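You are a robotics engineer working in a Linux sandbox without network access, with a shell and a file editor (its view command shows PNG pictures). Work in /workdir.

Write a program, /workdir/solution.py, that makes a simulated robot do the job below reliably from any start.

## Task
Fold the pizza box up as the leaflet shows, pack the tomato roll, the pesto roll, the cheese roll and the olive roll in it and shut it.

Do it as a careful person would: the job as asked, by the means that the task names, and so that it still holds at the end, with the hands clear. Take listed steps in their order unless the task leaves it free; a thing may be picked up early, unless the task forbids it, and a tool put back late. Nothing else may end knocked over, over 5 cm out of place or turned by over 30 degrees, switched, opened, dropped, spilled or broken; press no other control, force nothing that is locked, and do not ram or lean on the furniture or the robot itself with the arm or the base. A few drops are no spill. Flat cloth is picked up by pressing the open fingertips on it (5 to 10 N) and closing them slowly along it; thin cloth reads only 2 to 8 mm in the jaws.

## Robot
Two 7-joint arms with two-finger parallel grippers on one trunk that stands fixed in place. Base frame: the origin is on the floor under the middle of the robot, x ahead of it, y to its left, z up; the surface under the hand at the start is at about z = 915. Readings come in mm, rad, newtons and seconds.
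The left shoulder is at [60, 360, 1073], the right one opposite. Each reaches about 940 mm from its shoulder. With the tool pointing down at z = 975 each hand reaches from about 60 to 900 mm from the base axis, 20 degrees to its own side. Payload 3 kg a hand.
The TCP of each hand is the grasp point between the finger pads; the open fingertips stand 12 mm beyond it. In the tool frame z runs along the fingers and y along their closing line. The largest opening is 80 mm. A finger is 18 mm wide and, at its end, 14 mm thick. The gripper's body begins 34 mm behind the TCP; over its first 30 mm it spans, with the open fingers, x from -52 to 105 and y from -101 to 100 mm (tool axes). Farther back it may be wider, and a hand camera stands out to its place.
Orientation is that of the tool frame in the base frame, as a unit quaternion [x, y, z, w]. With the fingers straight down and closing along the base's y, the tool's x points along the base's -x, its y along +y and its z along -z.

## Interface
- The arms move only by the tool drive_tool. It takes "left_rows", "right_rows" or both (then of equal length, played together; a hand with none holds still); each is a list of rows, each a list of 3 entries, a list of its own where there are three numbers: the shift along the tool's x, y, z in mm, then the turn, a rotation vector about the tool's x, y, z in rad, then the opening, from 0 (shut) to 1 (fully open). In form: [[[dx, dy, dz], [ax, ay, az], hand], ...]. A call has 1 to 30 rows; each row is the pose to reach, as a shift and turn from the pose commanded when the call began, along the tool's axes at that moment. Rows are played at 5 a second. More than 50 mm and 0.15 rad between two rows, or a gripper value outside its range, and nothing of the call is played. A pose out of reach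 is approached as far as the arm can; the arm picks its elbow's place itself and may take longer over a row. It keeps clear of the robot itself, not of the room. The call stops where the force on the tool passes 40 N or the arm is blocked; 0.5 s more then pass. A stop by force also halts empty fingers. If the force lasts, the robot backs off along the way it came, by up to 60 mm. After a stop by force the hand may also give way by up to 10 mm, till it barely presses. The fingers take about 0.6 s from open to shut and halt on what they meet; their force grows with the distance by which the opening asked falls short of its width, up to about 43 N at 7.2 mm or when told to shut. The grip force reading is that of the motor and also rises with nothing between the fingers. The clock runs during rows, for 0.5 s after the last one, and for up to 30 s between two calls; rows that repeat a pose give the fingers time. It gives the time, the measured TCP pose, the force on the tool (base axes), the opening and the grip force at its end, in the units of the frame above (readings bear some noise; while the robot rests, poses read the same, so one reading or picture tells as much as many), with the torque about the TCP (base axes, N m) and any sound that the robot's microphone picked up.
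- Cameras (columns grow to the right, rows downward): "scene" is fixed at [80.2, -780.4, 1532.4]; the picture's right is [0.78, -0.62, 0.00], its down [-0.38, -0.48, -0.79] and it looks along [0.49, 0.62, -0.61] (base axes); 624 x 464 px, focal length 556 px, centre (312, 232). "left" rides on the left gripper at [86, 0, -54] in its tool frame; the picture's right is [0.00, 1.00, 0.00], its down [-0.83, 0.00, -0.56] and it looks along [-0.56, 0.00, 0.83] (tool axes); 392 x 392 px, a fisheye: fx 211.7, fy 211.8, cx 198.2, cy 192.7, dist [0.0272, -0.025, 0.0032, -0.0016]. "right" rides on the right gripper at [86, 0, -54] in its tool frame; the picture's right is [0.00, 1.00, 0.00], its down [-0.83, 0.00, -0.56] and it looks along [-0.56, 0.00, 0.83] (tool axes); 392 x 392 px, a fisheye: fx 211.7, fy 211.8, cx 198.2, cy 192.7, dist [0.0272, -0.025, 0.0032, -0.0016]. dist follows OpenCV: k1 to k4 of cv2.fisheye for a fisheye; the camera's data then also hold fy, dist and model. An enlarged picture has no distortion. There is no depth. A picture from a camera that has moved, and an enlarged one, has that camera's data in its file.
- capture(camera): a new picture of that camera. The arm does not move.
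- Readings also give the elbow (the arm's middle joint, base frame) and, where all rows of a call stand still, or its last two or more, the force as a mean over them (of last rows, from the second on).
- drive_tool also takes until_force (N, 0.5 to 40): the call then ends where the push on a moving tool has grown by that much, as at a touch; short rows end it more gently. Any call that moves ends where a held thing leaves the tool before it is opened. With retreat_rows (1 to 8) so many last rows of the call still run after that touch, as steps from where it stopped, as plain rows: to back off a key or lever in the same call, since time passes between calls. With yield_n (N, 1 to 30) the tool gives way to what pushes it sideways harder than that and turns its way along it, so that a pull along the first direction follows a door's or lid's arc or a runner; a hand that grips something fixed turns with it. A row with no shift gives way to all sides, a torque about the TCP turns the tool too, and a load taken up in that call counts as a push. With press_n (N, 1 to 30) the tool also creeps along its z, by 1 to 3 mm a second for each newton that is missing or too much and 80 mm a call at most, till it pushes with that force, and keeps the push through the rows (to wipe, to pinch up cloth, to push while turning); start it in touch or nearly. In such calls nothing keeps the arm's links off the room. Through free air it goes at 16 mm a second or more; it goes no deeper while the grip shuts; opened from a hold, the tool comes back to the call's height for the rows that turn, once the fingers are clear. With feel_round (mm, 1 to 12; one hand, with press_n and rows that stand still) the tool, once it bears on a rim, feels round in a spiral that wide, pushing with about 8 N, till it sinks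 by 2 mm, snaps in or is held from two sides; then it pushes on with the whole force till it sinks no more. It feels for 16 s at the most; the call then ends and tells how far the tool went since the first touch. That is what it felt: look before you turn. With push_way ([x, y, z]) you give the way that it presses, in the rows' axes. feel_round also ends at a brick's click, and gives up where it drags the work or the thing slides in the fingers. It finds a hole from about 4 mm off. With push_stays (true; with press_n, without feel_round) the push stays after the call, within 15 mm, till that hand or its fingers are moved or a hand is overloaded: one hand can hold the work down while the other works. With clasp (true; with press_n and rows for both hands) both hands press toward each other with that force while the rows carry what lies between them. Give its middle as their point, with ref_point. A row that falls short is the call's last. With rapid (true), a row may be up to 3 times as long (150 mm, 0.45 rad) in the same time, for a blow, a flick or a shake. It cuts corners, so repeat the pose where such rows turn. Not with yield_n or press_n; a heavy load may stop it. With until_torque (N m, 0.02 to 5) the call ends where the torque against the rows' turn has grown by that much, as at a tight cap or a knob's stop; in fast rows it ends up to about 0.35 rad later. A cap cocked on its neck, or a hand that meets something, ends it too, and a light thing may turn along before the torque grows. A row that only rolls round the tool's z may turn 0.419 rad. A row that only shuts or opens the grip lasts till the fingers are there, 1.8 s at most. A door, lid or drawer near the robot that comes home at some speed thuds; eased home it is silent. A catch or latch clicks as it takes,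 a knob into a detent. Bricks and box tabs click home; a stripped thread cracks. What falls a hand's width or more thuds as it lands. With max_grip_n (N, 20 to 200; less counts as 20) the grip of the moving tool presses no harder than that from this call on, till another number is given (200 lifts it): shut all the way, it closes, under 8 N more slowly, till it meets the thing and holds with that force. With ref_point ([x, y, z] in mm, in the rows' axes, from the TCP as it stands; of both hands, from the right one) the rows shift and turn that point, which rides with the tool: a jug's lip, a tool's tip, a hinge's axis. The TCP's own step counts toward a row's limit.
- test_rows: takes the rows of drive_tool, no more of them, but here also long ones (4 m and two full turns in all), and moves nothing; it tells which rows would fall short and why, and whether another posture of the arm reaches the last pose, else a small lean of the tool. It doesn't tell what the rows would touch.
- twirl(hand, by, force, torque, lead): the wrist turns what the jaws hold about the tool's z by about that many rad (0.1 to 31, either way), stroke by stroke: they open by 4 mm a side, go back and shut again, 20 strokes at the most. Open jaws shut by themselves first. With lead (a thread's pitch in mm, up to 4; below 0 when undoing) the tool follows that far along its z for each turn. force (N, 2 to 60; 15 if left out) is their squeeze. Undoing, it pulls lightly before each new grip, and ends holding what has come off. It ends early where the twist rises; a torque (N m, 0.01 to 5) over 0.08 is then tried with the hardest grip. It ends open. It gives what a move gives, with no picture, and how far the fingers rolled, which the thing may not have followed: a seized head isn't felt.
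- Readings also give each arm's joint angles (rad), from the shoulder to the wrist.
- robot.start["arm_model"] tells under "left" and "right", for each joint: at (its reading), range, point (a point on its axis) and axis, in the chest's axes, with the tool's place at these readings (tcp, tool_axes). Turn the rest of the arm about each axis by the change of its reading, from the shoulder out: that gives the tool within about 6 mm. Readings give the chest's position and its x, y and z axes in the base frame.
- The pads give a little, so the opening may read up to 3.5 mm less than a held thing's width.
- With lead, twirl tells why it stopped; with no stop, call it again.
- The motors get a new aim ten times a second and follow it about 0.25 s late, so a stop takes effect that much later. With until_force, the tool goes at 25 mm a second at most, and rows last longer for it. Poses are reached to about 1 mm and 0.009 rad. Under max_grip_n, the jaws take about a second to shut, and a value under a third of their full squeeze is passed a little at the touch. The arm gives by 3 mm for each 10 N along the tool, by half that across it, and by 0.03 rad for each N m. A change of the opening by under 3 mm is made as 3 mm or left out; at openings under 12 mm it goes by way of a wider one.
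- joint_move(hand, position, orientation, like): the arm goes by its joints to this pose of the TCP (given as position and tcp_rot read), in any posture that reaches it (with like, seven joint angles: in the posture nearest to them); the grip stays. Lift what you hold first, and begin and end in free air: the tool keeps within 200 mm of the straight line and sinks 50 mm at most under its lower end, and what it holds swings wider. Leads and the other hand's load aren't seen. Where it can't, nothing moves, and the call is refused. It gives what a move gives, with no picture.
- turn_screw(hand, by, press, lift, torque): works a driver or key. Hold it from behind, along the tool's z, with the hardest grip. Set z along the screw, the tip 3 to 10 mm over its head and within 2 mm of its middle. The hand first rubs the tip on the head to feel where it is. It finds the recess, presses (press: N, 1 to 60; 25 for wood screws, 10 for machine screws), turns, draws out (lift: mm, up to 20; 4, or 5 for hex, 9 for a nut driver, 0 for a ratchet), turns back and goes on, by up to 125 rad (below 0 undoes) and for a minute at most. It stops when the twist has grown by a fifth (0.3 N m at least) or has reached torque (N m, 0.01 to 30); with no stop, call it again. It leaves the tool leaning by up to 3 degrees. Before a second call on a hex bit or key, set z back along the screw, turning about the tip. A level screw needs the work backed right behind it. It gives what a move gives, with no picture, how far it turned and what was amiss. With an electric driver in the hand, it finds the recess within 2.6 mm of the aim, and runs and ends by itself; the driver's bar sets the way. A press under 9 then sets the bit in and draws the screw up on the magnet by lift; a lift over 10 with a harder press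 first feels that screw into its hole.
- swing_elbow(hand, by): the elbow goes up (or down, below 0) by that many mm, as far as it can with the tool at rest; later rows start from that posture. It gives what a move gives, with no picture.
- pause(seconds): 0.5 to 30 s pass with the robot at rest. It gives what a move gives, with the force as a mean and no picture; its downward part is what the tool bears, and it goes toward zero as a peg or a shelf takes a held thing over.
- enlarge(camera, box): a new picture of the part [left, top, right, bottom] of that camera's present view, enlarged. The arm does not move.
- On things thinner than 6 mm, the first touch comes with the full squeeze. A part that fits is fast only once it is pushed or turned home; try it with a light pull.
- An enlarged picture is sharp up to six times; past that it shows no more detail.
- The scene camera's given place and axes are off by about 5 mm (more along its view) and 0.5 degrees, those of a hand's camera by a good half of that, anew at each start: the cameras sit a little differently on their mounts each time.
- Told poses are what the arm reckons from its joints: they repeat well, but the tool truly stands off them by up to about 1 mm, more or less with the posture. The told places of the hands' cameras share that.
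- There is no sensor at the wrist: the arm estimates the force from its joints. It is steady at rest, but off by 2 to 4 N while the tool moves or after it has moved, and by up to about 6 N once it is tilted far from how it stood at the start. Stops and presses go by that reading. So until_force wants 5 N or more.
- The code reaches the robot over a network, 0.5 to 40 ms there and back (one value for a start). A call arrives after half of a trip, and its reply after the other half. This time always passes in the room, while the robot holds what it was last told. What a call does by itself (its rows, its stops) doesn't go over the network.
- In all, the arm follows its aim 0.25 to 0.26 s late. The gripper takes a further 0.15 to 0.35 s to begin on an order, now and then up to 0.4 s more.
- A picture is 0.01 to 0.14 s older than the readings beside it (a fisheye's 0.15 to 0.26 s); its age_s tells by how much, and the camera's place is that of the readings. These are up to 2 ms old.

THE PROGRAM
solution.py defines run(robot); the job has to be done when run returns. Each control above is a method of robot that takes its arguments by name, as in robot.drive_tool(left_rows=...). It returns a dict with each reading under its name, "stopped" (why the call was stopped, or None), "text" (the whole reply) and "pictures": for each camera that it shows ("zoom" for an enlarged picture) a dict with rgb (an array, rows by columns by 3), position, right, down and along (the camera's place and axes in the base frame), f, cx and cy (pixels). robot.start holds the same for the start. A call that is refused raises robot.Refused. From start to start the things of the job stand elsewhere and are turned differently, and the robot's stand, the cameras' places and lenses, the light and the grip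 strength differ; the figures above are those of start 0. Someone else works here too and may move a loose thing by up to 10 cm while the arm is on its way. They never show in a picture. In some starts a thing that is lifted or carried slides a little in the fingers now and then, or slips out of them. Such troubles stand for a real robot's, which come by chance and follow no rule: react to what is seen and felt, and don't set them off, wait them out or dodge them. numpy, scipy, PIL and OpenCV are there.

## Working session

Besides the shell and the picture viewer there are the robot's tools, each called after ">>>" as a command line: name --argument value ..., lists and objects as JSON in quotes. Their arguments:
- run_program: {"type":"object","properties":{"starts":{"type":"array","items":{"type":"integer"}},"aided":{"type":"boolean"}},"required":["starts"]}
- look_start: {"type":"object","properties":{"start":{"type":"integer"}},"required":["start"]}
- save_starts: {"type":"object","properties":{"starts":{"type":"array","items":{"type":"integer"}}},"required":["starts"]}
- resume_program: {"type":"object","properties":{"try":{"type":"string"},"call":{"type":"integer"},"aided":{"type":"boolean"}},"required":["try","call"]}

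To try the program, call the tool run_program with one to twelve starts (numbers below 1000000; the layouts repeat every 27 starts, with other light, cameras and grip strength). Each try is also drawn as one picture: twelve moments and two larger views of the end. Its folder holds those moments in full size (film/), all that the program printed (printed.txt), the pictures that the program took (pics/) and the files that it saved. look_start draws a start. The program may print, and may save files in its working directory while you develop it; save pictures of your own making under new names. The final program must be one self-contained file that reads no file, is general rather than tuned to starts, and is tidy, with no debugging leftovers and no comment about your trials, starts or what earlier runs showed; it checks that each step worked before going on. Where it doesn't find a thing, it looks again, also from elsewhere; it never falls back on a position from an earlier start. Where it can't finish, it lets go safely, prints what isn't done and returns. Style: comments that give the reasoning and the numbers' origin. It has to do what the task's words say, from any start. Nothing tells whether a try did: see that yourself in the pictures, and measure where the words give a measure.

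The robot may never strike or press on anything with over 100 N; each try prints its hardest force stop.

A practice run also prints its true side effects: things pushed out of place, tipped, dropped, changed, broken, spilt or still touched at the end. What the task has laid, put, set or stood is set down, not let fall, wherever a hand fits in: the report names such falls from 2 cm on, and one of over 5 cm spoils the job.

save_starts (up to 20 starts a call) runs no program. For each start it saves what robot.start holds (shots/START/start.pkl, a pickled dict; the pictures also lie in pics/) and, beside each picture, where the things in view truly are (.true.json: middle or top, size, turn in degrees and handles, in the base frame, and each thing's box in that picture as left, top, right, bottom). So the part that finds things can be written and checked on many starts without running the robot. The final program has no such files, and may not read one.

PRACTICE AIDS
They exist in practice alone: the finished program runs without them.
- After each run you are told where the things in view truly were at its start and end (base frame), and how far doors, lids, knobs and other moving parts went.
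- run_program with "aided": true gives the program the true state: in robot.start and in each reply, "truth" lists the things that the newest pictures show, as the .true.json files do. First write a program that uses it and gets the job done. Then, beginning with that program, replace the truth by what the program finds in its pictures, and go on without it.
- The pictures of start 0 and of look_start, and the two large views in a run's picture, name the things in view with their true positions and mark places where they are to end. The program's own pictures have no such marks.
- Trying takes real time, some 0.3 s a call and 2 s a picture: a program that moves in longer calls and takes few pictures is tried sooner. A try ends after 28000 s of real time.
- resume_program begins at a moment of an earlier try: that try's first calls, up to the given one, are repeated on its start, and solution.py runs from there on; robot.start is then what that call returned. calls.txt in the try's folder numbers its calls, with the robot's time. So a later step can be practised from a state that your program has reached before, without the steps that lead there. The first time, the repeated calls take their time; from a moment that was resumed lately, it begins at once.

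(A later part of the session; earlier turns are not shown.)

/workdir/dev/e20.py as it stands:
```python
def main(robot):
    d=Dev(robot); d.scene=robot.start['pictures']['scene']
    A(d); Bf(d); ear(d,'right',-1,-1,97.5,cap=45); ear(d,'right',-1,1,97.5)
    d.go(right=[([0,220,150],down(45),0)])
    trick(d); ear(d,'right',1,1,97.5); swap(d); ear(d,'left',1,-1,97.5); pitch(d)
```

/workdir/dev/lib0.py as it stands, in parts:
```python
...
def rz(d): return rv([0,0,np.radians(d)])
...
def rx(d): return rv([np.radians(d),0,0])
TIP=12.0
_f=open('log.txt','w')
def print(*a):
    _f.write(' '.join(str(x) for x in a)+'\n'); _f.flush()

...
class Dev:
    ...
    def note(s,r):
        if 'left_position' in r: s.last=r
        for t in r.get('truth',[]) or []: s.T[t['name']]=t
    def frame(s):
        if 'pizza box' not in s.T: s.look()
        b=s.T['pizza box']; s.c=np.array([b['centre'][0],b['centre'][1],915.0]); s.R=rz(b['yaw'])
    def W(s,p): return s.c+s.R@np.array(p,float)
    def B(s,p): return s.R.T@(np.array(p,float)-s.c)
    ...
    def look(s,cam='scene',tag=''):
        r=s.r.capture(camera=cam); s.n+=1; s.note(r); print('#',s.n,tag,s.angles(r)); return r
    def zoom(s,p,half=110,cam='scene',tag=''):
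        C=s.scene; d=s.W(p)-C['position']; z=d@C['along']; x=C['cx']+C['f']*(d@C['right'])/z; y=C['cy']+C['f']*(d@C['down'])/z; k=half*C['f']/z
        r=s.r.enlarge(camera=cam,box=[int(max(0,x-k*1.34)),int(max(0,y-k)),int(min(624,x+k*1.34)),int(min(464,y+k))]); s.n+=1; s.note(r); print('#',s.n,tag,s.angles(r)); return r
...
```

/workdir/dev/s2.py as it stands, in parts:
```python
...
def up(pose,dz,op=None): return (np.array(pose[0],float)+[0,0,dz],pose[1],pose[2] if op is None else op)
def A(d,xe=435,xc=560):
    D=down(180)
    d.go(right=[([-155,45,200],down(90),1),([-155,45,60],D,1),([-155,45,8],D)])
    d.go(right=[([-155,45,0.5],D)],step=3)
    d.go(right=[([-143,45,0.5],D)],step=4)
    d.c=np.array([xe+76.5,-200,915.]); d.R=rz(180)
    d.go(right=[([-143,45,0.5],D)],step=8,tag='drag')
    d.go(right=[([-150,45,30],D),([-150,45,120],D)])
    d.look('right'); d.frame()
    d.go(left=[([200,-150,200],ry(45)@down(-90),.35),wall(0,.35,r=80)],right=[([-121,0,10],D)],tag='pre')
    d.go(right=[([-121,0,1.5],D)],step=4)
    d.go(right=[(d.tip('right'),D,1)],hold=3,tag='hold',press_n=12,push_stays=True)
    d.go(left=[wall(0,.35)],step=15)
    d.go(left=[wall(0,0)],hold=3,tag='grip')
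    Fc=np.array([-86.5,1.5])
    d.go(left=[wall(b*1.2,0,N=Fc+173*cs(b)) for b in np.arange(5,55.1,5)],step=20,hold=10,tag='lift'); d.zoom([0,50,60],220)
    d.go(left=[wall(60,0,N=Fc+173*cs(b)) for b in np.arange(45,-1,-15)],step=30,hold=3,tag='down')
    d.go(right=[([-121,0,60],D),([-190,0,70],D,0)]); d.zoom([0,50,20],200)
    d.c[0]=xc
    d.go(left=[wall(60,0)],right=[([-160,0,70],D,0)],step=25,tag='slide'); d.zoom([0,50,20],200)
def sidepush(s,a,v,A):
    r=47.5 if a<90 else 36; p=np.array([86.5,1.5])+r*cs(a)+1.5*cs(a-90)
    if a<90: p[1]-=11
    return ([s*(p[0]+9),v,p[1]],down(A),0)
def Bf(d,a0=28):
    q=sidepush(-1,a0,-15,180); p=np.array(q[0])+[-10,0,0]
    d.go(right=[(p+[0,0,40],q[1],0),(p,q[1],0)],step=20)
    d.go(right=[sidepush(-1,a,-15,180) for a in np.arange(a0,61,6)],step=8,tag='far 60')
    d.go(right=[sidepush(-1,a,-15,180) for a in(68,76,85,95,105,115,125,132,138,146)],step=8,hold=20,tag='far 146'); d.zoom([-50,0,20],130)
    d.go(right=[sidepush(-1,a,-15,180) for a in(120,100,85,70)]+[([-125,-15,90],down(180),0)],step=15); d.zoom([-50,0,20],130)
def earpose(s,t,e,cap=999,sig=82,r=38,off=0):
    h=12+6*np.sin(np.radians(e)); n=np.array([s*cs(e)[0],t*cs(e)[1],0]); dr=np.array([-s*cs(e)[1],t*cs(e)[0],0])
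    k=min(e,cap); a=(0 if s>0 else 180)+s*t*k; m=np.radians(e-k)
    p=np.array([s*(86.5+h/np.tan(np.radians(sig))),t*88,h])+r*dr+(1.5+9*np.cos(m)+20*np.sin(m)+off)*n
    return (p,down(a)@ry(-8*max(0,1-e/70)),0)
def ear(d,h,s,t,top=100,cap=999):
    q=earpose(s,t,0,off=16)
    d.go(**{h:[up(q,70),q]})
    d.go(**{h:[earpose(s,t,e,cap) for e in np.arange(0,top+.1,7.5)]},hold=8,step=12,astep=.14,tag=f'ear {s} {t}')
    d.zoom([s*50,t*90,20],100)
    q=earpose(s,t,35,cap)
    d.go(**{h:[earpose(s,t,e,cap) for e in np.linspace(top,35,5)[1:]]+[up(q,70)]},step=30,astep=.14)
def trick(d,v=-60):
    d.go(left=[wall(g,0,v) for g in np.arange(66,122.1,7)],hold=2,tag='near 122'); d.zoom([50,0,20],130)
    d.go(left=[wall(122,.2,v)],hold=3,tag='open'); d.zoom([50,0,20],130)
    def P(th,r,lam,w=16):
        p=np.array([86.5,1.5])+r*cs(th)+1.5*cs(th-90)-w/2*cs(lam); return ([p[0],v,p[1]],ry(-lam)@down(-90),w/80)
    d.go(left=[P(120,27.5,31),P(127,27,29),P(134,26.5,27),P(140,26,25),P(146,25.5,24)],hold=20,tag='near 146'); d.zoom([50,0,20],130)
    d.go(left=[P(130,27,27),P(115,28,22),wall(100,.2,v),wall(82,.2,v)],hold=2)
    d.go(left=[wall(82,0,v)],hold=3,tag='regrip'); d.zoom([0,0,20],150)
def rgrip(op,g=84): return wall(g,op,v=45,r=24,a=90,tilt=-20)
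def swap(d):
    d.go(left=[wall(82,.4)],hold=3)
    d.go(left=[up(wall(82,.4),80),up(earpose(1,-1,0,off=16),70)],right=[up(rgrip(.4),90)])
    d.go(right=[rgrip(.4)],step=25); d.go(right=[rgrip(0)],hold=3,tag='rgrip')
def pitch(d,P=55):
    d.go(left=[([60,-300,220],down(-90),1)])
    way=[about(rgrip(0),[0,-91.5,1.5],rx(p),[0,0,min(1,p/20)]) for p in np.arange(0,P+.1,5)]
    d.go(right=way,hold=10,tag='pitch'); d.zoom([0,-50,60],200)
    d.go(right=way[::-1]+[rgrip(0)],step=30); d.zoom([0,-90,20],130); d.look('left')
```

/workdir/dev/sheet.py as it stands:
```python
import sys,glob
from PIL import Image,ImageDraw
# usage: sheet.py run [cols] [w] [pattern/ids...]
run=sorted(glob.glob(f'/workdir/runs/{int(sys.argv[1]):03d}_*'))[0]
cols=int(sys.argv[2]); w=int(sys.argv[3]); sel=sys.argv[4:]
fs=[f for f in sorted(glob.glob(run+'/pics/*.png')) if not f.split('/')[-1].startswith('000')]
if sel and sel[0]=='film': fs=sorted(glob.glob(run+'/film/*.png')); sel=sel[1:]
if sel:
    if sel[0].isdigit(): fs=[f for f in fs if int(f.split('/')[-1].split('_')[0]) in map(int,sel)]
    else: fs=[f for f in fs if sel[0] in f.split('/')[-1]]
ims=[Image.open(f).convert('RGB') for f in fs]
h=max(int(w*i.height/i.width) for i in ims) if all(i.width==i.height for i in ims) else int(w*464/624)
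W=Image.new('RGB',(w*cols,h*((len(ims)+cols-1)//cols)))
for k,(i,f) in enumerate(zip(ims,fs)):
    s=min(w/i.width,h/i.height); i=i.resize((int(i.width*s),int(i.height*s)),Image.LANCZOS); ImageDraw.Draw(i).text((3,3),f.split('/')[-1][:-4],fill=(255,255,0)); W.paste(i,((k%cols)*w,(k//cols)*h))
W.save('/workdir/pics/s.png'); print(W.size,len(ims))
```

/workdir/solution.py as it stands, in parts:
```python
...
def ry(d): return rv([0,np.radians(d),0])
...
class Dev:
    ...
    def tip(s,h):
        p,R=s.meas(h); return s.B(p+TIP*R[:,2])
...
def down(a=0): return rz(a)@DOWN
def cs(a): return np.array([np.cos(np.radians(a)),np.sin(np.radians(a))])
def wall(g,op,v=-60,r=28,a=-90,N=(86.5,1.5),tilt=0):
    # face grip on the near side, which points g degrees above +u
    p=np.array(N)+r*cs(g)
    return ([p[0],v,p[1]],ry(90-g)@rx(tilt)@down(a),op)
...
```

```bash
cd /workdir; python3 - <<'E'
import pickle,numpy as np
np.set_printoptions(precision=3,suppress=True,linewidth=200)
st=pickle.load(open('shots/0/start.pkl','rb'))
for h in('left','right'):
    m=st['arm_model'][h]; print(h,type(m))
    for k,v in (m.items() if isinstance(m,dict) else enumerate(m)):
        if isinstance(v,list) and isinstance(v[0],dict):
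            for j in v: print('  ',j)
        else: print(k,v)
print(st['text'][:1500]); print(st.keys())
E
tail -5 runs/025*/calls.txt | cut -c1-300; python3 dev/sheet.py 25 2 500 13 15
```

```text
left <class 'dict'>
at [0.08849, -0.05864, 0.06632, 1.65981, 0.00367, 1.53903, 0.15568]
range [[-2.86234, 2.86234], [-1.72788, 1.72788], [-2.86234, 2.86234], [0.10472, 3.03687], [-2.86234, 2.86234], [-0.57596, 3.12414], [-3.64774, 2.07694]]
point [[60.0, 360.0, 0.0], [60.0, 360.0, 0.0], [41.6, 361.6, 315.5], [122.9, 348.9, 320.3], [504.6, 289.1, 391.0], [504.6, 289.1, 391.0], [591.7, 275.5, 284.2]]
axis [[0.0, 0.0, -1.0], [0.0885, 0.9961, 0.0], [0.0583, -0.0052, -0.9983], [0.1542, 0.988, 0.0039], [-0.9876, 0.1541, 0.0305], [0.1541, 0.9881, 0.0002], [-0.0013, 0.0, 1.0]]
slides [False, False, False, False, False, False, False]
tcp [591.8, 275.5, 184.2]
tool_axes [[-1.0, -0.001, -0.0013], [-0.001, 1.0, 0.0], [0.0013, 0.0, -1.0]]
right <class 'dict'>
at [0.05986, -0.34296, 0.0829, 2.18201, 0.0288, 1.30219, 0.1302]
range [[-2.86234, 2.86234], [-1.72788, 1.72788], [-2.86234, 2.86234], [0.10472, 3.03687], [-2.86234, 2.86234], [-0.57596, 3.12414], [-3.64774, 2.07694]]
point [[60.0, -360.0, 0.0], [60.0, -360.0, 0.0], [-46.1, -366.4, 297.6], [30.8, -354.9, 325.2], [419.3, -301.6, 302.6], [419.3, -301.6, 302.6], [506.5, -290.2, 195.6]]
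axis [[0.0, 0.0, 1.0], [-0.0599, 0.9982, 0.0], [-0.3357, -0.0201, 0.9417], [-0.1374, 0.9901, -0.0278], [0.9558, 0.1252, -0.2659], [-0.1299, 0.9915, -0.0001], [-0.0005, -0.0002, -1.0]]
slides [False, False, False, False, False, False, False]
tcp [506.4, -290.2, 95.6]
tool_axes [[-1.0, -0.0001, 0.0005], [-0.0001, 1.0, -0.0002], [-0.0005, -0.0002, -1.0]]
t: 0.0
left_position: [591.8, 275.2, 1257.2]
left_tcp_rot: [0.0, 1.0, 0.0, 0.001]
left_ft_force: [0.0, 0.0, 0.0]
left_torque: [0.0, 0.0, 0.0]
left_gripper_width: 80.0
left_grip_force: 0.0
left_joint angles: [0.089, -0.059, 0.066, 1.66, 0.003, 1.539, 0.155]
left_elbow: [123.3, 348.9, 1393.1]
right_position: [506.5, -290.2, 1168.7]
right_tcp_rot: [0.0, 1.0, 0.0, 0.0]
right_ft_force: [0.0, 0.0, 0.0]
right_torque: [0.0, 0.0, 0.0]
right_gripper_width: 80.0
right_grip_force: 0.0
right_joint angles: [0.059, -0.344, 0.082, 2.182, 0.028, 1.302, 0.131]
right_elbow: [31.0, -354.9, 1398.0]
chest position: [0.1, 0.0, 1073.1]
chest axes: [[1.0, -0.0002, 0.0], [0.0002, 1.0, 0.0], [0.0, 0.0, 1.0]]
dict_keys(['stopped', 'text', 't', 'left_position', 'left_tcp_rot', 'left_ft_force', 'left_torque', 'left_gripper_width', 'left_grip_force', 'left_joint angles', 'left_elbow', 'right_position', 'right_tcp_rot', 'right_ft_force', 'right_torque', 'right_gripper_width', 'right_grip_force', 'right_joint angles', 'right_elbow', 'chest position', 'chest axes', 'pictures', 'arm_model'])
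11 23.6 s drive_tool
12 25.5 s drive_tool
13 25.5 s capture
14 25.5 s capture
15 25.5 s captureTraceback (most recent call last):
  File "/workdir/dev/sheet.py", line 12, in <module>
    h=max(int(w*i.height/i.width) for i in ims) if all(i.width==i.height for i in ims) else int(w*464/624)
      ~~~^^^^^^^^^^^^^^^^^^^^^^^^^^^^^^^^^^^^^^
ValueError: max() iterable argument is empty
```

View /workdir/pics/s.png

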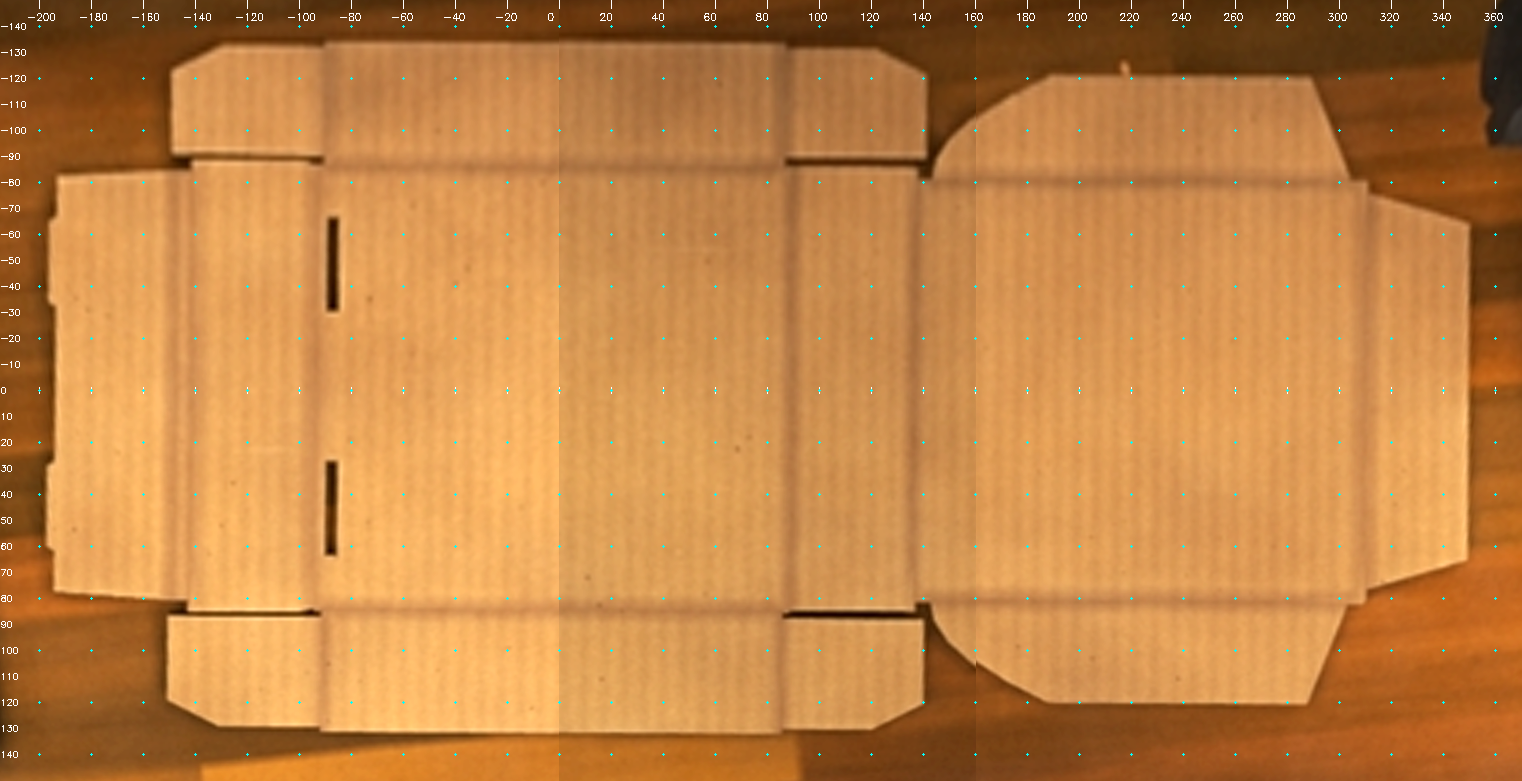

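```bash
cd /workdir; cat > dev/fake.py <<'E'
# kinematic stand-in for the robot: reach, joint limits and clearances, no physics
import numpy as np,pickle,sys
from scipy.spatial.transform import Rotation as Rot
DH=[(0,.333,0),(0,0,-90),(0,.316,90),(.0825,0,90),(-.0825,.384,-90),(0,0,90),(.088,0,90)]
LO=np.array([-2.862,-1.728,-2.862,-3.037,-2.862,.017,-2.862]); HI=np.array([2.862,1.728,2.862,-.105,2.862,3.717,2.862])
SP={1:[(0,-.08,0,.055),(0,-.03,0,.06),(0,0,-.12,.06),(0,0,-.17,.06),(0,0,-.25,.07)],2:[(0,0,.03,.055),(0,0,.08,.055),(0,-.12,0,.055),(0,-.17,0,.055)],
3:[(0,0,-.06,.05),(0,0,-.1,.06),(.08,.06,0,.052),(.08,.02,0,.052)],4:[(0,0,.02,.052),(0,0,.06,.052),(-.08,.095,0,.055),(-.08,.06,0,.052)],
5:[(0,.03,0,.05),(0,.082,0,.05),(0,0,-.22,.055),(0,.03,-.17,.055),(0,.05,-.12,.048),(0,.06,-.06,.048)],
6:[(0,0,0,.05),(.04,.015,0,.05),(.085,.035,0,.05),(.085,-.02,0,.05)],7:[(0,0,.07,.046),(.02,.04,.08,.025),(.04,.02,.08,.025),(.04,.06,.085,.02),(.06,.04,.085,.02)]}
HS=[(0,y,z,r) for y in(-78,-45,-15,15,45,78) for z,r in((-57,24),(-80,26))]+[(86,0,-60,20),(60,0,-70,16),(0,0,0,14),(0,0,-20,20)]
def Tm(a,d,al,q):
    ca,sa=np.cos(np.radians(al)),np.sin(np.radians(al)); c,s=np.cos(q),np.sin(q)
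    return np.array([[c,-s,0,a*1000],[s*ca,c*ca,-sa,-sa*d*1000],[s*sa,c*sa,ca,ca*d*1000],[0,0,0,1]])
class Arm:
    def __init__(s,h,j):
        s.h=h; s.g=1 if h=='right' else -1; s.B=np.eye(4); s.B[:3,3]=[60,-360*s.g,740]
        s.q=np.array([s.g*j[0],j[1],s.g*j[2],-j[3],s.g*j[4],np.pi-j[5],s.g*(j[6]+np.pi/4)])
        s.E=np.eye(4); s.E[2,3]=207; s.E[:3,:3]=Rot.from_rotvec([0,0,np.pi-s.g*np.pi/4]).as_matrix()
    def fk(s,q):
        T=s.B; L=[]
        for (a,d,al),x in zip(DH,q): T=T@Tm(a,d,al,x); L.append(T)
        return L,T@s.E
    def ik(s,p,R):
        q=s.q.copy()
        for i in range(60):
            L,T=s.fk(q); e=np.r_[(p-T[:3,3])/300,Rot.from_matrix(R@T[:3,:3].T).as_rotvec()]
            if i>3 and np.linalg.norm(e)<3e-4: break
            J=np.array([np.r_[np.cross(l[:3,2],T[:3,3]-l[:3,3])/300,l[:3,2]] for l in L]).T
            x=(2*q-LO-HI)/(HI-LO); W=np.diag(np.where(abs(x)>.97,.02,1)); Ji=W@J.T@np.linalg.inv(J@W@J.T+2e-4*np.eye(6))
            n=-.12*x**9; n[2]-=.04*q[2]
            dq=Ji@e+((np.eye(7)-Ji@J)@n if i<4 else 0); dq*=min(1,.2/max(1e-9,abs(dq).max())); q=np.clip(q+dq,LO,HI); q[3]=min(q[3],-.47)
        s.q=q; L,T=s.fk(q); return np.linalg.norm(p-T[:3,3])+300*np.linalg.norm(Rot.from_matrix(R@T[:3,:3].T).as_rotvec())
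    def spheres(s):
        L,T=s.fk(s.q); o=[]
        for k,v in SP.items():
            v=np.array(v)*1000; o.append(np.c_[v[:,:3]@L[k-1][:3,:3].T+L[k-1][:3,3],v[:,3],np.full(len(v),k)])
        v=np.array(HS,float); o.append(np.c_[v[:,:3]@T[:3,:3].T+T[:3,3],v[:,3],np.full(len(v),8)])
        return np.vstack(o)
class Refused(Exception): pass
class Fake:
    fake=True; Refused=Refused
    def __init__(s,start=0,box=None,xe=435,say=True):
        st=pickle.load(open(f'/workdir/shots/{start}/start.pkl','rb')); s.A={h:Arm(h,st[h+'_joint angles']) for h in('left','right')}
        s.w={'left':80,'right':80}; s.t=0; s.box=box; s.xe=xe; s.cmd={h:a.fk(a.q)[1] for h,a in s.A.items()}; s.pics=st['pictures']; s.start=s.reply(); s.rep=''
    def reply(s):
        r={'stopped':None,'text':'','t':round(s.t,1),'pictures':s.pics,'truth':[{'name':'pizza box','centre':[s.box[0],s.box[1],916],'yaw':s.box[2],'tilt':0}]}
        for h,a in s.A.items():
            T=s.cmd[h]; r.update({h+'_position':T[:3,3].tolist(),h+'_tcp_rot':Rot.from_matrix(T[:3,:3]).as_quat().tolist(),h+'_ft_force':[0,0,0],h+'_torque':[0,0,0],h+'_gripper_width':s.w[h],h+'_grip_force':0,h+'_joint angles':a.q.tolist(),h+'_elbow':a.fk(a.q)[0][3][:3,3].tolist()})
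        return r
    def capture(s,**k): return s.reply()
    enlarge=pause=capture
    def gap(s):
        a,b=s.A['left'].spheres(),s.A['right'].spheres(); D=np.linalg.norm(a[:,None,:3]-b[None,:,:3],axis=2)-a[:,None,3]-b[None,:,3]
        i,j=np.unravel_index(D.argmin(),D.shape); return D[i,j],int(a[i,4]),int(b[j,4])
    def drive_tool(s,left_rows=None,right_rows=None,**k):
        rows={h:r for h,r in(('left',left_rows),('right',right_rows)) if r}; c0=dict(s.cmd); g=(999,0,0); err={h:0 for h in rows}; lim={h:(9,0) for h in rows}; low={h:999 for h in rows}
        for i in range(len(next(iter(rows.values())))):
            for h,r in rows.items():
                D=np.eye(4); D[:3,3]=r[i][0]; D[:3,:3]=Rot.from_rotvec(r[i][1]).as_matrix(); T=c0[h]@D
                assert np.linalg.norm(T[:3,3]-s.cmd[h][:3,3])<50.01, 'row too long'
                s.cmd[h]=T; s.w[h]=max(2.6,80*r[i][2]); a=s.A[h]
                err[h]=max(err[h],a.ik(T[:3,3],T[:3,:3])); m=np.minimum(a.q-LO,HI-a.q); m[3]=min(m[3],-.47-a.q[3]); lim[h]=min(lim[h],(m.min(),m.argmin()+1))
                P=a.spheres(); P=P[(P[:,4]>2)&((P[:,4]<8)|(P[:,3]>20))]; dx=np.maximum(0,s.xe-P[:,0]); low[h]=min(low[h],(np.hypot(dx,np.maximum(0,P[:,2]-915))-P[:,3]).min())
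            g=min(g,s.gap()); s.t+=.2
        s.t+=.5; s.res=(g,err,lim,low)
        s.rep=f'gap {g[0]:.0f} L{g[1]}R{g[2]} '+' '.join(f"{h[0]}: "+(f'ERR {err[h]:.0f} ' if err[h]>1 else '')+f'lim {lim[h][0]:.2f} j{lim[h][1]} low {low[h]:.0f}' for h in rows)
        return s.reply()
E
cat > dev/dry.py <<'E'
import sys,os; sys.path.insert(0,'/workdir/dev'); from fake import *
# usage: dry.py [all] start:xe:xc ...   runs solution.py on the stand-in
BOX={0:(628,-220,174,435),1:(725,-241,193,585),4:(625,-111,182,435),6:(534,-223,176,285),7:(715,-87,150,535),8:(728,-338,195,585),3:(621,-218,190,385),12:(674,-289,157,535)}
os.chdir('/tmp'); every='all' in sys.argv
for a in [a for a in sys.argv[1:] if a!='all']:
    n=int(a); G={}; exec(open('/workdir/solution.py').read(),G); f=Fake(n,BOX[n][:3],BOX[n][3]); G['XE']=BOX[n][3]; print('start',n)
    go=G['Dev'].go; fr=G['Dev'].frame; dt=f.drive_tool; reps=[]
    def dt2(**k):
        r=dt(**k); g,err,lim,low=f.res; reps.append((f.rep,g[0]<25 or max(err.values())>1 or min(low.values())<5)); return r
    f.drive_tool=dt2
    def go2(s,*a,**k):
        reps.clear(); r=go(s,*a,**k)
        for rep,bad in reps:
            if bad or (every and k.get('tag')): print('  ',s.n,k.get('tag',''),rep)
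        return r
    G['Dev'].go=go2; G['Dev'].frame=lambda s: None if hasattr(s,'c') else fr(s)
    G['run'](f); print('   t',round(f.t))
E
sed -i 's/^def A(d,xe=435,xc=560):/XE=435\ndef A(d):\n    xe=XE; xc=max(xe+90,560); yc=d.c[1]+20/; s/xe+76.5,-200,915./xe+76.5,yc,915./' dev/s2.py; cat dev/lib0.py dev/s2.py dev/e20.py > solution.py; time python3 dev/dry.py all 0
```

```text
start 0
   4 drag gap 351 L8R5 r: lim 0.73 j7 low 45
   7 pre gap 38 L5R2 l: lim 0.56 j4 low 135 r: lim 0.73 j7 low 55
   9 hold gap 38 L5R2 r: lim 0.79 j7 low 46
   11 grip gap 73 L5R2 l: lim 0.88 j4 low 83
   12 lift gap -54 L7R5 l: lim 0.84 j4 low 84
   14 down gap -37 L8R5 l: lim 0.90 j4 low 80
   17 slide gap 101 L5R5 l: lim 0.94 j4 low 56 r: lim 0.76 j7 low 115
   20 far 60 gap 64 L8R5 r: lim 0.79 j7 low 56
   22 far 146 gap 26 L5R5 r: lim 0.80 j7 low 68
   22 far 146 gap 26 L5R5 r: lim 0.82 j7 low 68
   26  gap 20 L5R5 r: lim 0.84 j7 low 56
   27 ear -1 -1 gap -26 L5R5 r: lim 0.26 j7 low 56
   29  gap -24 L5R5 r: lim 0.28 j7 low 60
   31 ear -1 1 gap 52 L8R5 r: lim 0.58 j7 low 56
   35 near 122 gap 109 L6R5 l: lim 0.79 j4 low 18
   37 open gap 132 L7R8 l: lim 0.78 j4 low 18
   39 near 146 gap 132 L7R8 l: lim 0.78 j4 low 17
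   42 regrip gap 116 L6R5 l: lim 1.14 j4 low 69
   44  gap -6 L7R8 r: lim 0.19 j4 low 56
   45 ear 1 1 gap -7 L6R5 r: lim 0.22 j4 low 56
   47  gap -3 L6R5 r: lim 0.37 j4 low 60
   48  gap 10 L7R8 l: lim 1.15 j4 low 69
   49  gap 9 L7R8 l: lim 0.92 j4 low 96 r: lim 0.39 j4 low 134
   51 rgrip gap 44 L8R5 r: lim 0.33 j4 low 63
   53 ear 1 -1 gap 53 L6R5 l: lim 0.89 j4 low 56
   57 pitch gap 0 L7R6 r: lim 0.33 j4 low 63
   59  gap 0 L7R6 r: lim 0.32 j4 low 63
   t 117
real	0m1.824s
user	0m1.731s
sys	0m0.091s
```

```bash
cd /workdir; cat > /tmp/t.py <<'E'
import sys,os; sys.path.insert(0,'/workdir/dev'); from fake import *
os.chdir('/tmp'); G={}; exec(open('/workdir/solution.py').read(),G); globals().update({k:v for k,v in G.items() if k!='print'})
f=Fake(0,(511,-209,180),435); d=Dev(f); D=down(180)
d.go(right=[([-155,45,200],down(90),1),([-121,0,3],D,1)])
d.go(left=[([200,-150,200],ry(45)@down(-90),.35),wall(0,.35,r=80),wall(0,0)])
Fc=np.array([-86.5,1.5])
for b in range(20,41,3):
    d.go(left=[wall(b*1.2,0,N=Fc+173*cs(b))]); print(b,d.tip('left'),f.gap())
for h in f.A: print(h,np.round(f.A[h].q,2).tolist(),f.reply()[h+'_elbow'])
E
python3 /tmp/t.py; ls runs/025*/pics; python3 dev/sheet.py 25 2 500 film 10 11 | tail -1; ls runs/025*/film
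```

```text
20 [101.6 -60.   72.1] (np.float64(78.71699046692302), 8, 5)
23 [ 97.6 -60.   82.1] (np.float64(63.8389873823952), 8, 5)
26 [ 92.9 -60.   91.8] (np.float64(49.06119932372489), 8, 5)
29 [ 87.8 -60.  101.4] (np.float64(34.47026448899253), 8, 5)
32 [ 82.2 -60.  110.6] (np.float64(20.197840591558403), 8, 5)
35 [ 76.  -60.  119.5] (np.float64(6.457726708723314), 8, 5)
38 [ 69.4 -60.  128. ] (np.float64(-6.380069629272413), 8, 5)
left [-0.89, 0.15, -0.17, -2.06, 1.05, 2.33, -0.98] [129.36043484680377, 251.5684673861582, 1373.156597150347]
right [0.15, 0.31, 0.11, -2.05, -0.05, 2.35, -2.07] [230.16543454110365, -325.085813498264, 1349.562785761858]
000_left.json
000_left.png
000_right.json
000_right.png
000_scene.json
000_scene.png
008_right.json
008_right.png
017_scene.json
017_scene.png
018_left.json
018_left.png
019_right.json
019_right.png
(1000, 371) 2
00_0s.png
01_6s.png
02_6s.png
03_12s.png
04_12s.png
05_18s.png
06_18s.png
07_24s.png
08_24s.png
09_26s.png
10_26s.png
11_26s.png
```

```bash
cd /workdir
python3 - <<'E'
s=open('dev/dry.py').read()
s=s.replace("n=int(a); G={}","n=int(a) if ',' not in a else 0; B=BOX[n] if ',' not in a else (int(a.split(',')[0])+190,int(a.split(',')[1]),180,int(a.split(',')[0])); G={}").replace("Fake(n,BOX[n][:3],BOX[n][3]); G['XE']=BOX[n][3]; print('start',n)","Fake(n,B[:3],B[3]); G['XE']=B[3]; print('start',a)").replace('g[0]<25','g[0]<35')
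open('dev/dry.py','w').write(s)
s=open('dev/s2.py').read()
a=s.index('XE=435'); b=s.index('def sidepush')
s=s[:a]+'''XE=435; TL=25; VG=-65
def lg(g,op,**k): return wall(g,op,v=VG,tilt=TL,**{'r':24,**k})
def A(d):
    xe=XE; yc=d.c[1]+20
    D=down(180)
    d.go(right=[([-155,45,200],down(90),1),([-155,45,60],D,1),([-155,45,8],D)])
    d.go(right=[([-155,45,0.5],D)],step=3)
    d.go(right=[([-143,45,0.5],D)],step=4)
    d.c=np.array([xe+76.5,yc,915.]); d.R=rz(180)
    d.go(right=[([-143,45,0.5],D)],step=8,tag='drag')
    d.go(right=[([-150,45,30],D),([-150,45,120],D)])
    d.look('right'); d.frame()
    P=rx(-18)@D
    d.go(left=[([180,-200,200],ry(45)@rx(TL)@down(-90),.35),lg(0,.35,r=80)],right=[([-121,95,15],P,0)],tag='pre')
    d.go(right=[([-121,95,6],P)],step=4)
    d.go(right=[(d.tip('right'),P)],hold=3,tag='hold',press_n=12,push_stays=True)
    d.go(left=[lg(0,.35)],step=15)
    d.go(left=[lg(0,0)],hold=3,tag='grip')
    Fc=np.array([-86.5,1.5])
    d.go(left=[lg(b,0,N=Fc+173*cs(b)) for b in np.arange(5,55.1,5)],step=20,hold=10,tag='lift'); d.zoom([0,50,60],220)
    d.go(left=[lg(max(b,12),0,N=Fc+173*cs(b)) for b in np.arange(44,-1,-11)],step=30,hold=3,tag='down')
    d.go(right=[([-121,95,60],P),([-160,20,70],D,0)]); d.zoom([0,50,20],200)
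def relocate(d):
    d.go(left=[lg(g,0) for g in np.arange(20,91,7)],tag='near 90')
    d.c[0]=max(XE+90,540)
    d.go(left=[lg(90,0)],step=25,tag='slide')
    d.go(left=[lg(80,0)]); d.go(left=[lg(80,.2)],hold=2); d.go(left=[wall(80,.2)]); d.go(left=[wall(80,0)],hold=3,tag='regrip'); d.zoom([0,50,20],200)
'''+s[b:]
s=s.replace("for g in np.arange(66,122.1,7)]","for g in np.arange(87,122.1,7)]")
s=s.replace("wall(100,.2,v),wall(82,.2,v)],hold=2)\n    d.go(left=[wall(82,0,v)]","wall(100,.2,v),wall(82,.2,v),lg(82,.2)],hold=2)\n    d.go(left=[lg(82,0)]")
s=s.replace("d.go(left=[wall(82,.4)],hold=3)\n    d.go(left=[up(wall(82,.4),80),up(earpose(1,-1,0,off=16),70)],right=[up(rgrip(.4),90)])","d.go(left=[lg(82,.4)],hold=3)\n    d.go(left=[up(lg(82,.4),60),up(earpose(1,-1,0,off=16),70)]); d.go(right=[up(rgrip(.4),90)])")
s=s.replace("([60,-300,220],down(-90),1)","([60,-380,260],down(-90),1)")
open('dev/s2.py','w').write(s)
E
cat > dev/e20.py <<'E'
def main(robot):
    d=Dev(robot); d.scene=robot.start['pictures']['scene']
    A(d); Bf(d); ear(d,'right',-1,-1,97.5,cap=45); ear(d,'right',-1,1,97.5)
    d.go(right=[([-20,240,150],down(45),0)])
    relocate(d); trick(d); ear(d,'right',1,1,97.5); swap(d); ear(d,'left',1,-1,97.5); pitch(d)
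E
cat dev/lib0.py dev/s2.py dev/e20.py > solution.py; python3 dev/dry.py 0 8 6 7 285,-300
```

```text
start 0
   t 127
start 8
   1  gap 238 L8R5 r: ERR 489 lim 0.00 j4 low -26
   2  gap 300 L8R5 r: ERR 226 lim 0.00 j4 low -26
   3  gap 292 L8R5 r: ERR 197 lim 0.00 j4 low -26
   4 drag gap 273 L8R5 r: ERR 73 lim 0.00 j4 low 2
   40 near 122 gap 130 L6R5 l: ERR 1120 lim 0.00 j2 low -39
   42 open gap 205 L8R5 l: ERR 1149 lim 0.00 j3 low 48
   44 near 146 gap 207 L8R5 l: ERR 1203 lim 0.00 j3 low 117
   46  gap 167 L4R2 l: ERR 1193 lim 0.00 j2 low 58
   47 regrip gap 210 L4R2 l: ERR 861 lim 0.00 j2 low 252
   53  gap 209 L3R2 l: ERR 861 lim 0.00 j2 low 252
   54  gap 208 L3R2 l: ERR 1085 lim 0.00 j2 low 273
   58  gap 200 L4R2 l: ERR 1109 lim 0.00 j2 low 231
   59 ear 1 -1 gap 197 L4R2 l: ERR 1362 lim 0.00 j2 low 209
   61  gap 210 L3R2 l: ERR 1346 lim 0.00 j2 low 235
   62  gap 329 L3R2 l: ERR 1214 lim 0.00 j2 low 210
   t 127
start 6
   t 130
start 7
   1  gap 183 L8R8 r: ERR 209 lim 0.00 j4 low 53
   7 pre gap 216 L8R5 l: ERR 233 lim 0.00 j2 low 107 r: lim 0.56 j7 low 33
   10  gap 223 L4R2 l: ERR 142 lim 0.00 j2 low 55
   11 grip gap 223 L4R2 l: ERR 142 lim 0.00 j2 low 55
   12 lift gap 112 L8R5 l: ERR 215 lim 0.00 j2 low 41
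   14 down gap 116 L8R5 l: ERR 77 lim 0.00 j2 low 79
   24  gap 73 L8R5 r: ERR 203 lim 0.00 j4 low -16
   25 ear -1 -1 gap 93 L8R5 r: ERR 51 lim 0.00 j4 low 24
   33 near 90 gap 176 L4R2 l: ERR 44 lim 0.00 j2 low 64
   59 ear 1 -1 gap 33 L6R5 l: lim 0.22 j2 low 57
   63 pitch gap 31 L4R5 r: lim 0.64 j4 low 67
   65  gap 31 L4R5 r: lim 0.64 j4 low 67
   t 126
start 285,-300
   11 grip gap 35 L5R2 l: lim 0.23 j2 low 73
   12 lift gap 33 L5R2 l: lim 0.33 j2 low 73
   33 near 90 gap 15 L7R2 l: lim 0.24 j3 low 64
   50 ear 1 1 gap 22 L7R5 r: lim 0.17 j4 low 56
   52  gap 25 L7R5 r: lim 0.32 j4 low 60
   t 129
```

```bash
cd /workdir; python3 - <<'E'
s=open('dev/fake.py').read()
s=s.replace("s.q=q; L,T=s.fk(q); return np.linalg.norm(p-T[:3,3])+300*np.linalg.norm(Rot.from_matrix(R@T[:3,:3].T).as_rotvec())","L,T=s.fk(q); e=np.linalg.norm(p-T[:3,3])+300*np.linalg.norm(Rot.from_matrix(R@T[:3,:3].T).as_rotvec())\n        if e<25: s.q=q\n        return e")
s=s.replace("Ji=W@J.T@np.linalg.inv(J@W@J.T+2e-4*np.eye(6))","Ji=W@J.T@np.linalg.inv(J@W@J.T+(2e-4+.05*(e@e)*(i>8))*np.eye(6))")
s=s.replace("x=(2*q-LO-HI)/(HI-LO);","x=(2*q-LO-HI)/(HI-LO)\n            if q[3]>-.48 and (np.linalg.pinv(J)@e)[3]>0: J[:,3]=0\n            pass;")
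open('dev/fake.py','w').write(s)
s=open('dev/lib0.py').read()
s=s.replace("        if 'left_position' in r: s.last=r\n","        if 'left_position' in r:\n            s.last=r; _j.write(repr([s.n]+[list(r[h+k]) for h in('left','right') for k in('_position','_tcp_rot','_joint angles','_elbow')])+'\\n'); _j.flush()\n").replace("_f=open('log.txt','w')","_f=open('log.txt','w'); _j=open('joints.txt','w')")
open('dev/lib0.py','w').write(s)
s=open('dev/s2.py').read()
a=s.index('XE=435'); b=s.index('def sidepush')
s=s[:a]+'''XE=435; TL=25; VG=-65
def lg(g,op,**k): return wall(g,op,v=VG,tilt=TL,**{'r':24,**k})
def reach(d,h,p): return np.linalg.norm(d.W(p)[:2]-[60,360 if h=='left' else -360])
def A(d):
    global TL
    xe=XE; yc=d.c[1]+20; TL=np.clip((-60-yc)/6,0,28)
    ln=np.clip((reach(d,'right',[-155,45,0])-730)/3.5,0,28); D=ry(ln)@down(180); z=.5+9*np.sin(np.radians(ln))
    d.go(right=[([-80,45,200],ry(ln)@down(90),1),([-158,45,60],D,1),([-158,45,z+8],D)])
    d.go(right=[([-158,45,z],D)],step=3)
    d.go(right=[([-143,45,z],D)],step=4)
    d.c=np.array([xe+76.5,yc,915.]); d.R=rz(180)
    d.go(right=[([-143,45,z],D)],step=8,tag='drag'); D=down(180)
    d.go(right=[([-148,45,30],D),([-130,45,100],D)])
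    d.look('right'); d.frame()
    P=rx(-18)@D
    d.go(left=[([180,-200,200],ry(45)@rx(TL)@down(-90),.35),lg(0,.35,r=80)],right=[([-121,95,15],P,0)],tag='pre')
    d.go(right=[([-121,95,6],P)],step=4)
    d.go(right=[(d.tip('right'),P)],hold=3,tag='hold',press_n=12,push_stays=True)
    d.go(left=[lg(0,.35)],step=15)
    d.go(left=[lg(0,0)],hold=3,tag='grip')
    Fc=np.array([-86.5,1.5])
    d.go(left=[lg(b,0,N=Fc+173*cs(b)) for b in np.arange(5,55.1,5)],step=20,hold=10,tag='lift'); d.zoom([0,50,60],220)
    d.go(left=[lg(max(b,12),0,N=Fc+173*cs(b)) for b in np.arange(44,-1,-11)],step=30,hold=3,tag='down')
    d.go(right=[([-121,95,60],P),([-140,20,70],D,0)]); d.zoom([0,50,20],200)
    k=np.clip(reach(d,'right',[-115,-126,0])-755,0,50)
    if k>0: d.c[0]-=k; d.go(left=[lg(12,0)],step=20)
def relocate(d):
    d.c[0]=XE+76.5; d.go(left=[lg(12,0),lg(40,0)])
    d.c[0]=max(XE+90,540)
    d.go(left=[lg(62,0),lg(90,0)],step=25,hold=5,tag='slide')
    d.go(left=[lg(60,0)]); d.go(left=[lg(60,.3)],hold=2); d.go(left=[lg(60,.3,r=90)])
def hold(d,h,v,R,u=0):
    d.go(**{h:[([u,v,110],R,1),([u,v,14],R,1)]})
    d.go(**{h:[([u,v,4],R,1)]},step=5)
    d.go(**{h:[(d.tip(h),R,1)]},hold=4,tag='hold',press_n=16,push_stays=True)
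'''+s[b:]
a=s.index('def trick'); b=s.index('def rgrip')
s=s[:a]+'''def Bn(d,a0=55):
    hold(d,'left',-170,rx(15)@down(-90)); d.zoom([0,50,20],200)
    q=sidepush(1,a0,20,0); p=np.array(q[0])+[14,0,0]
    d.go(right=[(p+[0,60,70],q[1],0),(p+[0,0,40],q[1],0),(p,q[1],0)],step=30)
    d.go(right=[sidepush(1,a,20,0) for a in(55,62,68,76,85,95,105,115,125,132,138,146)],step=8,hold=20,tag='near 146'); d.zoom([50,0,20],130)
    d.go(right=[sidepush(1,a,20,0) for a in(120,100,85,70)]+[([125,60,90],down(0),0)],step=15); d.zoom([50,0,20],130)
'''+s[b:]
a=s.index('def swap'); b=s.index('def pitch')
s=s[:a]+'''def swap(d):
    d.go(right=[up(rgrip(.4),70)]); d.go(right=[rgrip(.4)],step=25)
    d.go(left=[([0,-175,60],rx(15)@down(-90),1),([60,-190,90],down(-45),0)])
    d.go(right=[rgrip(0)],hold=3,tag='rgrip')
'''+s[b:]
s=s.replace("ry(-8*max(0,1-e/70))","ry(-5*max(0,1-e/70))")
open('dev/s2.py','w').write(s)
E
cat > dev/e20.py <<'E'
def main(robot):
    d=Dev(robot); d.scene=robot.start['pictures']['scene']
    A(d); Bf(d); ear(d,'right',-1,-1,97.5,cap=45); ear(d,'right',-1,1,97.5)
    d.go(right=[([-20,240,150],down(45),0)])
    relocate(d); Bn(d); ear(d,'right',1,1,97.5); swap(d); ear(d,'left',1,-1,97.5); pitch(d)
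E
cat dev/lib0.py dev/s2.py dev/e20.py > solution.py; python3 dev/dry.py 0 8 6 7 285,-300 585,-100
```

```text
start 0
   t 129
start 8
   57 ear 1 -1 gap 42 L6R5 l: ERR 11 lim 0.00 j4 low 58
   59  gap 43 L8R5 l: ERR 6 lim 0.00 j4 low 60
   t 129
start 6
   34 slide gap 87 L7R2 l: lim 0.60 j4 low 4
   t 131
start 7
   t 129
start 285,-300
   12 lift gap 30 L5R2 l: lim 0.26 j2 low 72
   33  gap 22 L7R2 l: lim 0.18 j2 low 70
   34 slide gap 33 L7R2 l: lim 0.02 j3 low 2
   t 130
start 585,-100
   1  gap 240 L8R5 r: ERR 5 lim 0.00 j4 low 50
   2  gap 333 L8R5 r: ERR 2 lim 0.01 j4 low 42
   25  gap 22 L5R3 r: ERR 5 lim 0.01 j4 low 57
   t 131
```

>>> run_program --starts '[0]' --aided true

```text
start 0: the program ran to its end; ended at 135 s after 65 calls; force stops 0; side effects: pizza box right side is still touched; picture: runs/026_start0/film.png
truly, at the start (base frame, mm): pizza box middle [628.0, -220.0, 916.0], turned 174.0 degrees; tomato roll middle [637.0, 67.0, 929.0], turned -88.0 degrees; pizza box inside top [627.0, -221.0, 918.0], turned 174.0 degrees; pesto roll middle [634.0, 151.0, 929.0], turned -18.0 degrees; cheese roll middle [553.0, 64.0, 929.0], turned 52.0 degrees; olive roll middle [550.0, 147.0, 929.0], turned 122.0 degrees; pizza box right back ear middle [505.0, -322.0, 916.0], turned to 0.0 degrees (shut 90.0, open 0.0); pizza box right side middle [518.0, -207.0, 916.0], turned to 0.0 degrees (shut 90.0, open 0.0); pizza box back wall middle [615.0, -335.0, 916.0], turned to -0.0 degrees (shut 90.0, open 0.0); pizza box right lid wing middle [502.0, -437.0, 916.0], turned to 0.0 degrees (shut 90.0, open 0.0); pizza box lid middle [603.0, -444.0, 916.0], turned to 0.0 degrees (shut 90.0, open 0.0); pizza box right front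 ear middle [531.0, -91.0, 916.0], turned to -0.0 degrees (shut 90.0, open 0.0); pizza box left back ear middle [725.0, -346.0, 916.0], turned to 0.0 degrees (shut 90.0, open 0.0); pizza box front wall middle [640.0, -104.0, 916.0], turned to -0.0 degrees (shut 90.0, open 0.0); pizza box left side middle [738.0, -232.0, 916.0], turned to 0.0 degrees (shut 90.0, open 0.0); kitchen scale tare button middle [726.0, 277.0, 934.0], slid to -0.0 (shut 0.0, open 2.0)
truly, at the end (base frame, mm): pizza box middle [539.0, -202.0, 930.0], turned -179.0 degrees; tomato roll middle [636.0, 71.0, 929.0], turned -90.0 degrees; pizza box inside top [539.0, -203.0, 932.0], turned -179.0 degrees; pesto roll middle [636.0, 155.0, 929.0], turned -20.0 degrees; cheese roll middle [553.0, 71.0, 929.0], turned 50.0 degrees; olive roll middle [552.0, 155.0, 929.0], turned 120.0 degrees; pizza box right side middle [450.0, -207.0, 954.0], turned to 83.3 degrees (shut 90.0, open 0.0); pizza box right back ear middle [476.0, -306.0, 941.0], turned to 63.7 degrees (shut 90.0, open 0.0); pizza box back wall middle [542.0, -316.0, 916.0], turned to 9.0 degrees (shut 90.0, open 0.0); pizza box right front ear middle [470.0, -102.0, 973.0], turned to 52.4 degrees (shut 90.0, open 0.0); dishwasher heat dry button middle [448.0, -317.0, 803.0], slid to -0.0 (shut 0.0, open 2.0); pizza box left back ear middle [618.0, -308.0, 945.0], turned to 53.3 degrees (shut 90.0, open 0.0); pizza box right lid wing middle [444.0, -432.0, 917.0], turned to 0.1 degrees (shut 90.0, open 0.0); pizza box front wall middle [536.0, -87.0, 948.0], turned to 0.9 degrees (shut 90.0, open 0.0); pizza box left side middle [636.0, -203.0, 952.0], turned to 65.3 degrees (shut 90.0, open 0.0); dishwasher normal button middle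 [448.0, -381.0, 803.0], slid to -0.0 (shut 0.0, open 2.0)
truly, parts that move: pizza box right back ear turns from 90 (shut) to 0 (open) degrees: 0 at the start, -1.6 to 119.7 on the way, 63.7 at the end; pizza box right side turns from 90 (shut) to 0 (open) degrees: 0 at the start, -0.5 to 135.6 on the way, 83.3 at the end; pizza box back wall turns from 90 (shut) to 0 (open) degrees: -0 at the start, -2.6 to 9.7 on the way, 9 at the end; pizza box right lid wing turns from 90 (shut) to 0 (open) degrees: 0 at the start, 0 to 0.1 on the way, 0.1 at the end; pizza box lid turns from 90 (shut) to 0 (open) degrees: 0 at the start, -1.5 to 4.6 on the way, -1.5 at the end; pizza box right front ear turns from 90 (shut) to 0 (open) degrees: -0 at the start, -1.6 to 99.1 on the way, 52.4 at the end; pizza box left back ear turns from 90 (shut) to 0 (open) degrees: 0 at the start, -12.8 to 100.6 on the way, 53.3 at the end; pizza box front wall turns from 90 (shut) to 0 (open) degrees: -0 at the start, -2.8 to 13.8 on the way, 0.9 at the end
```

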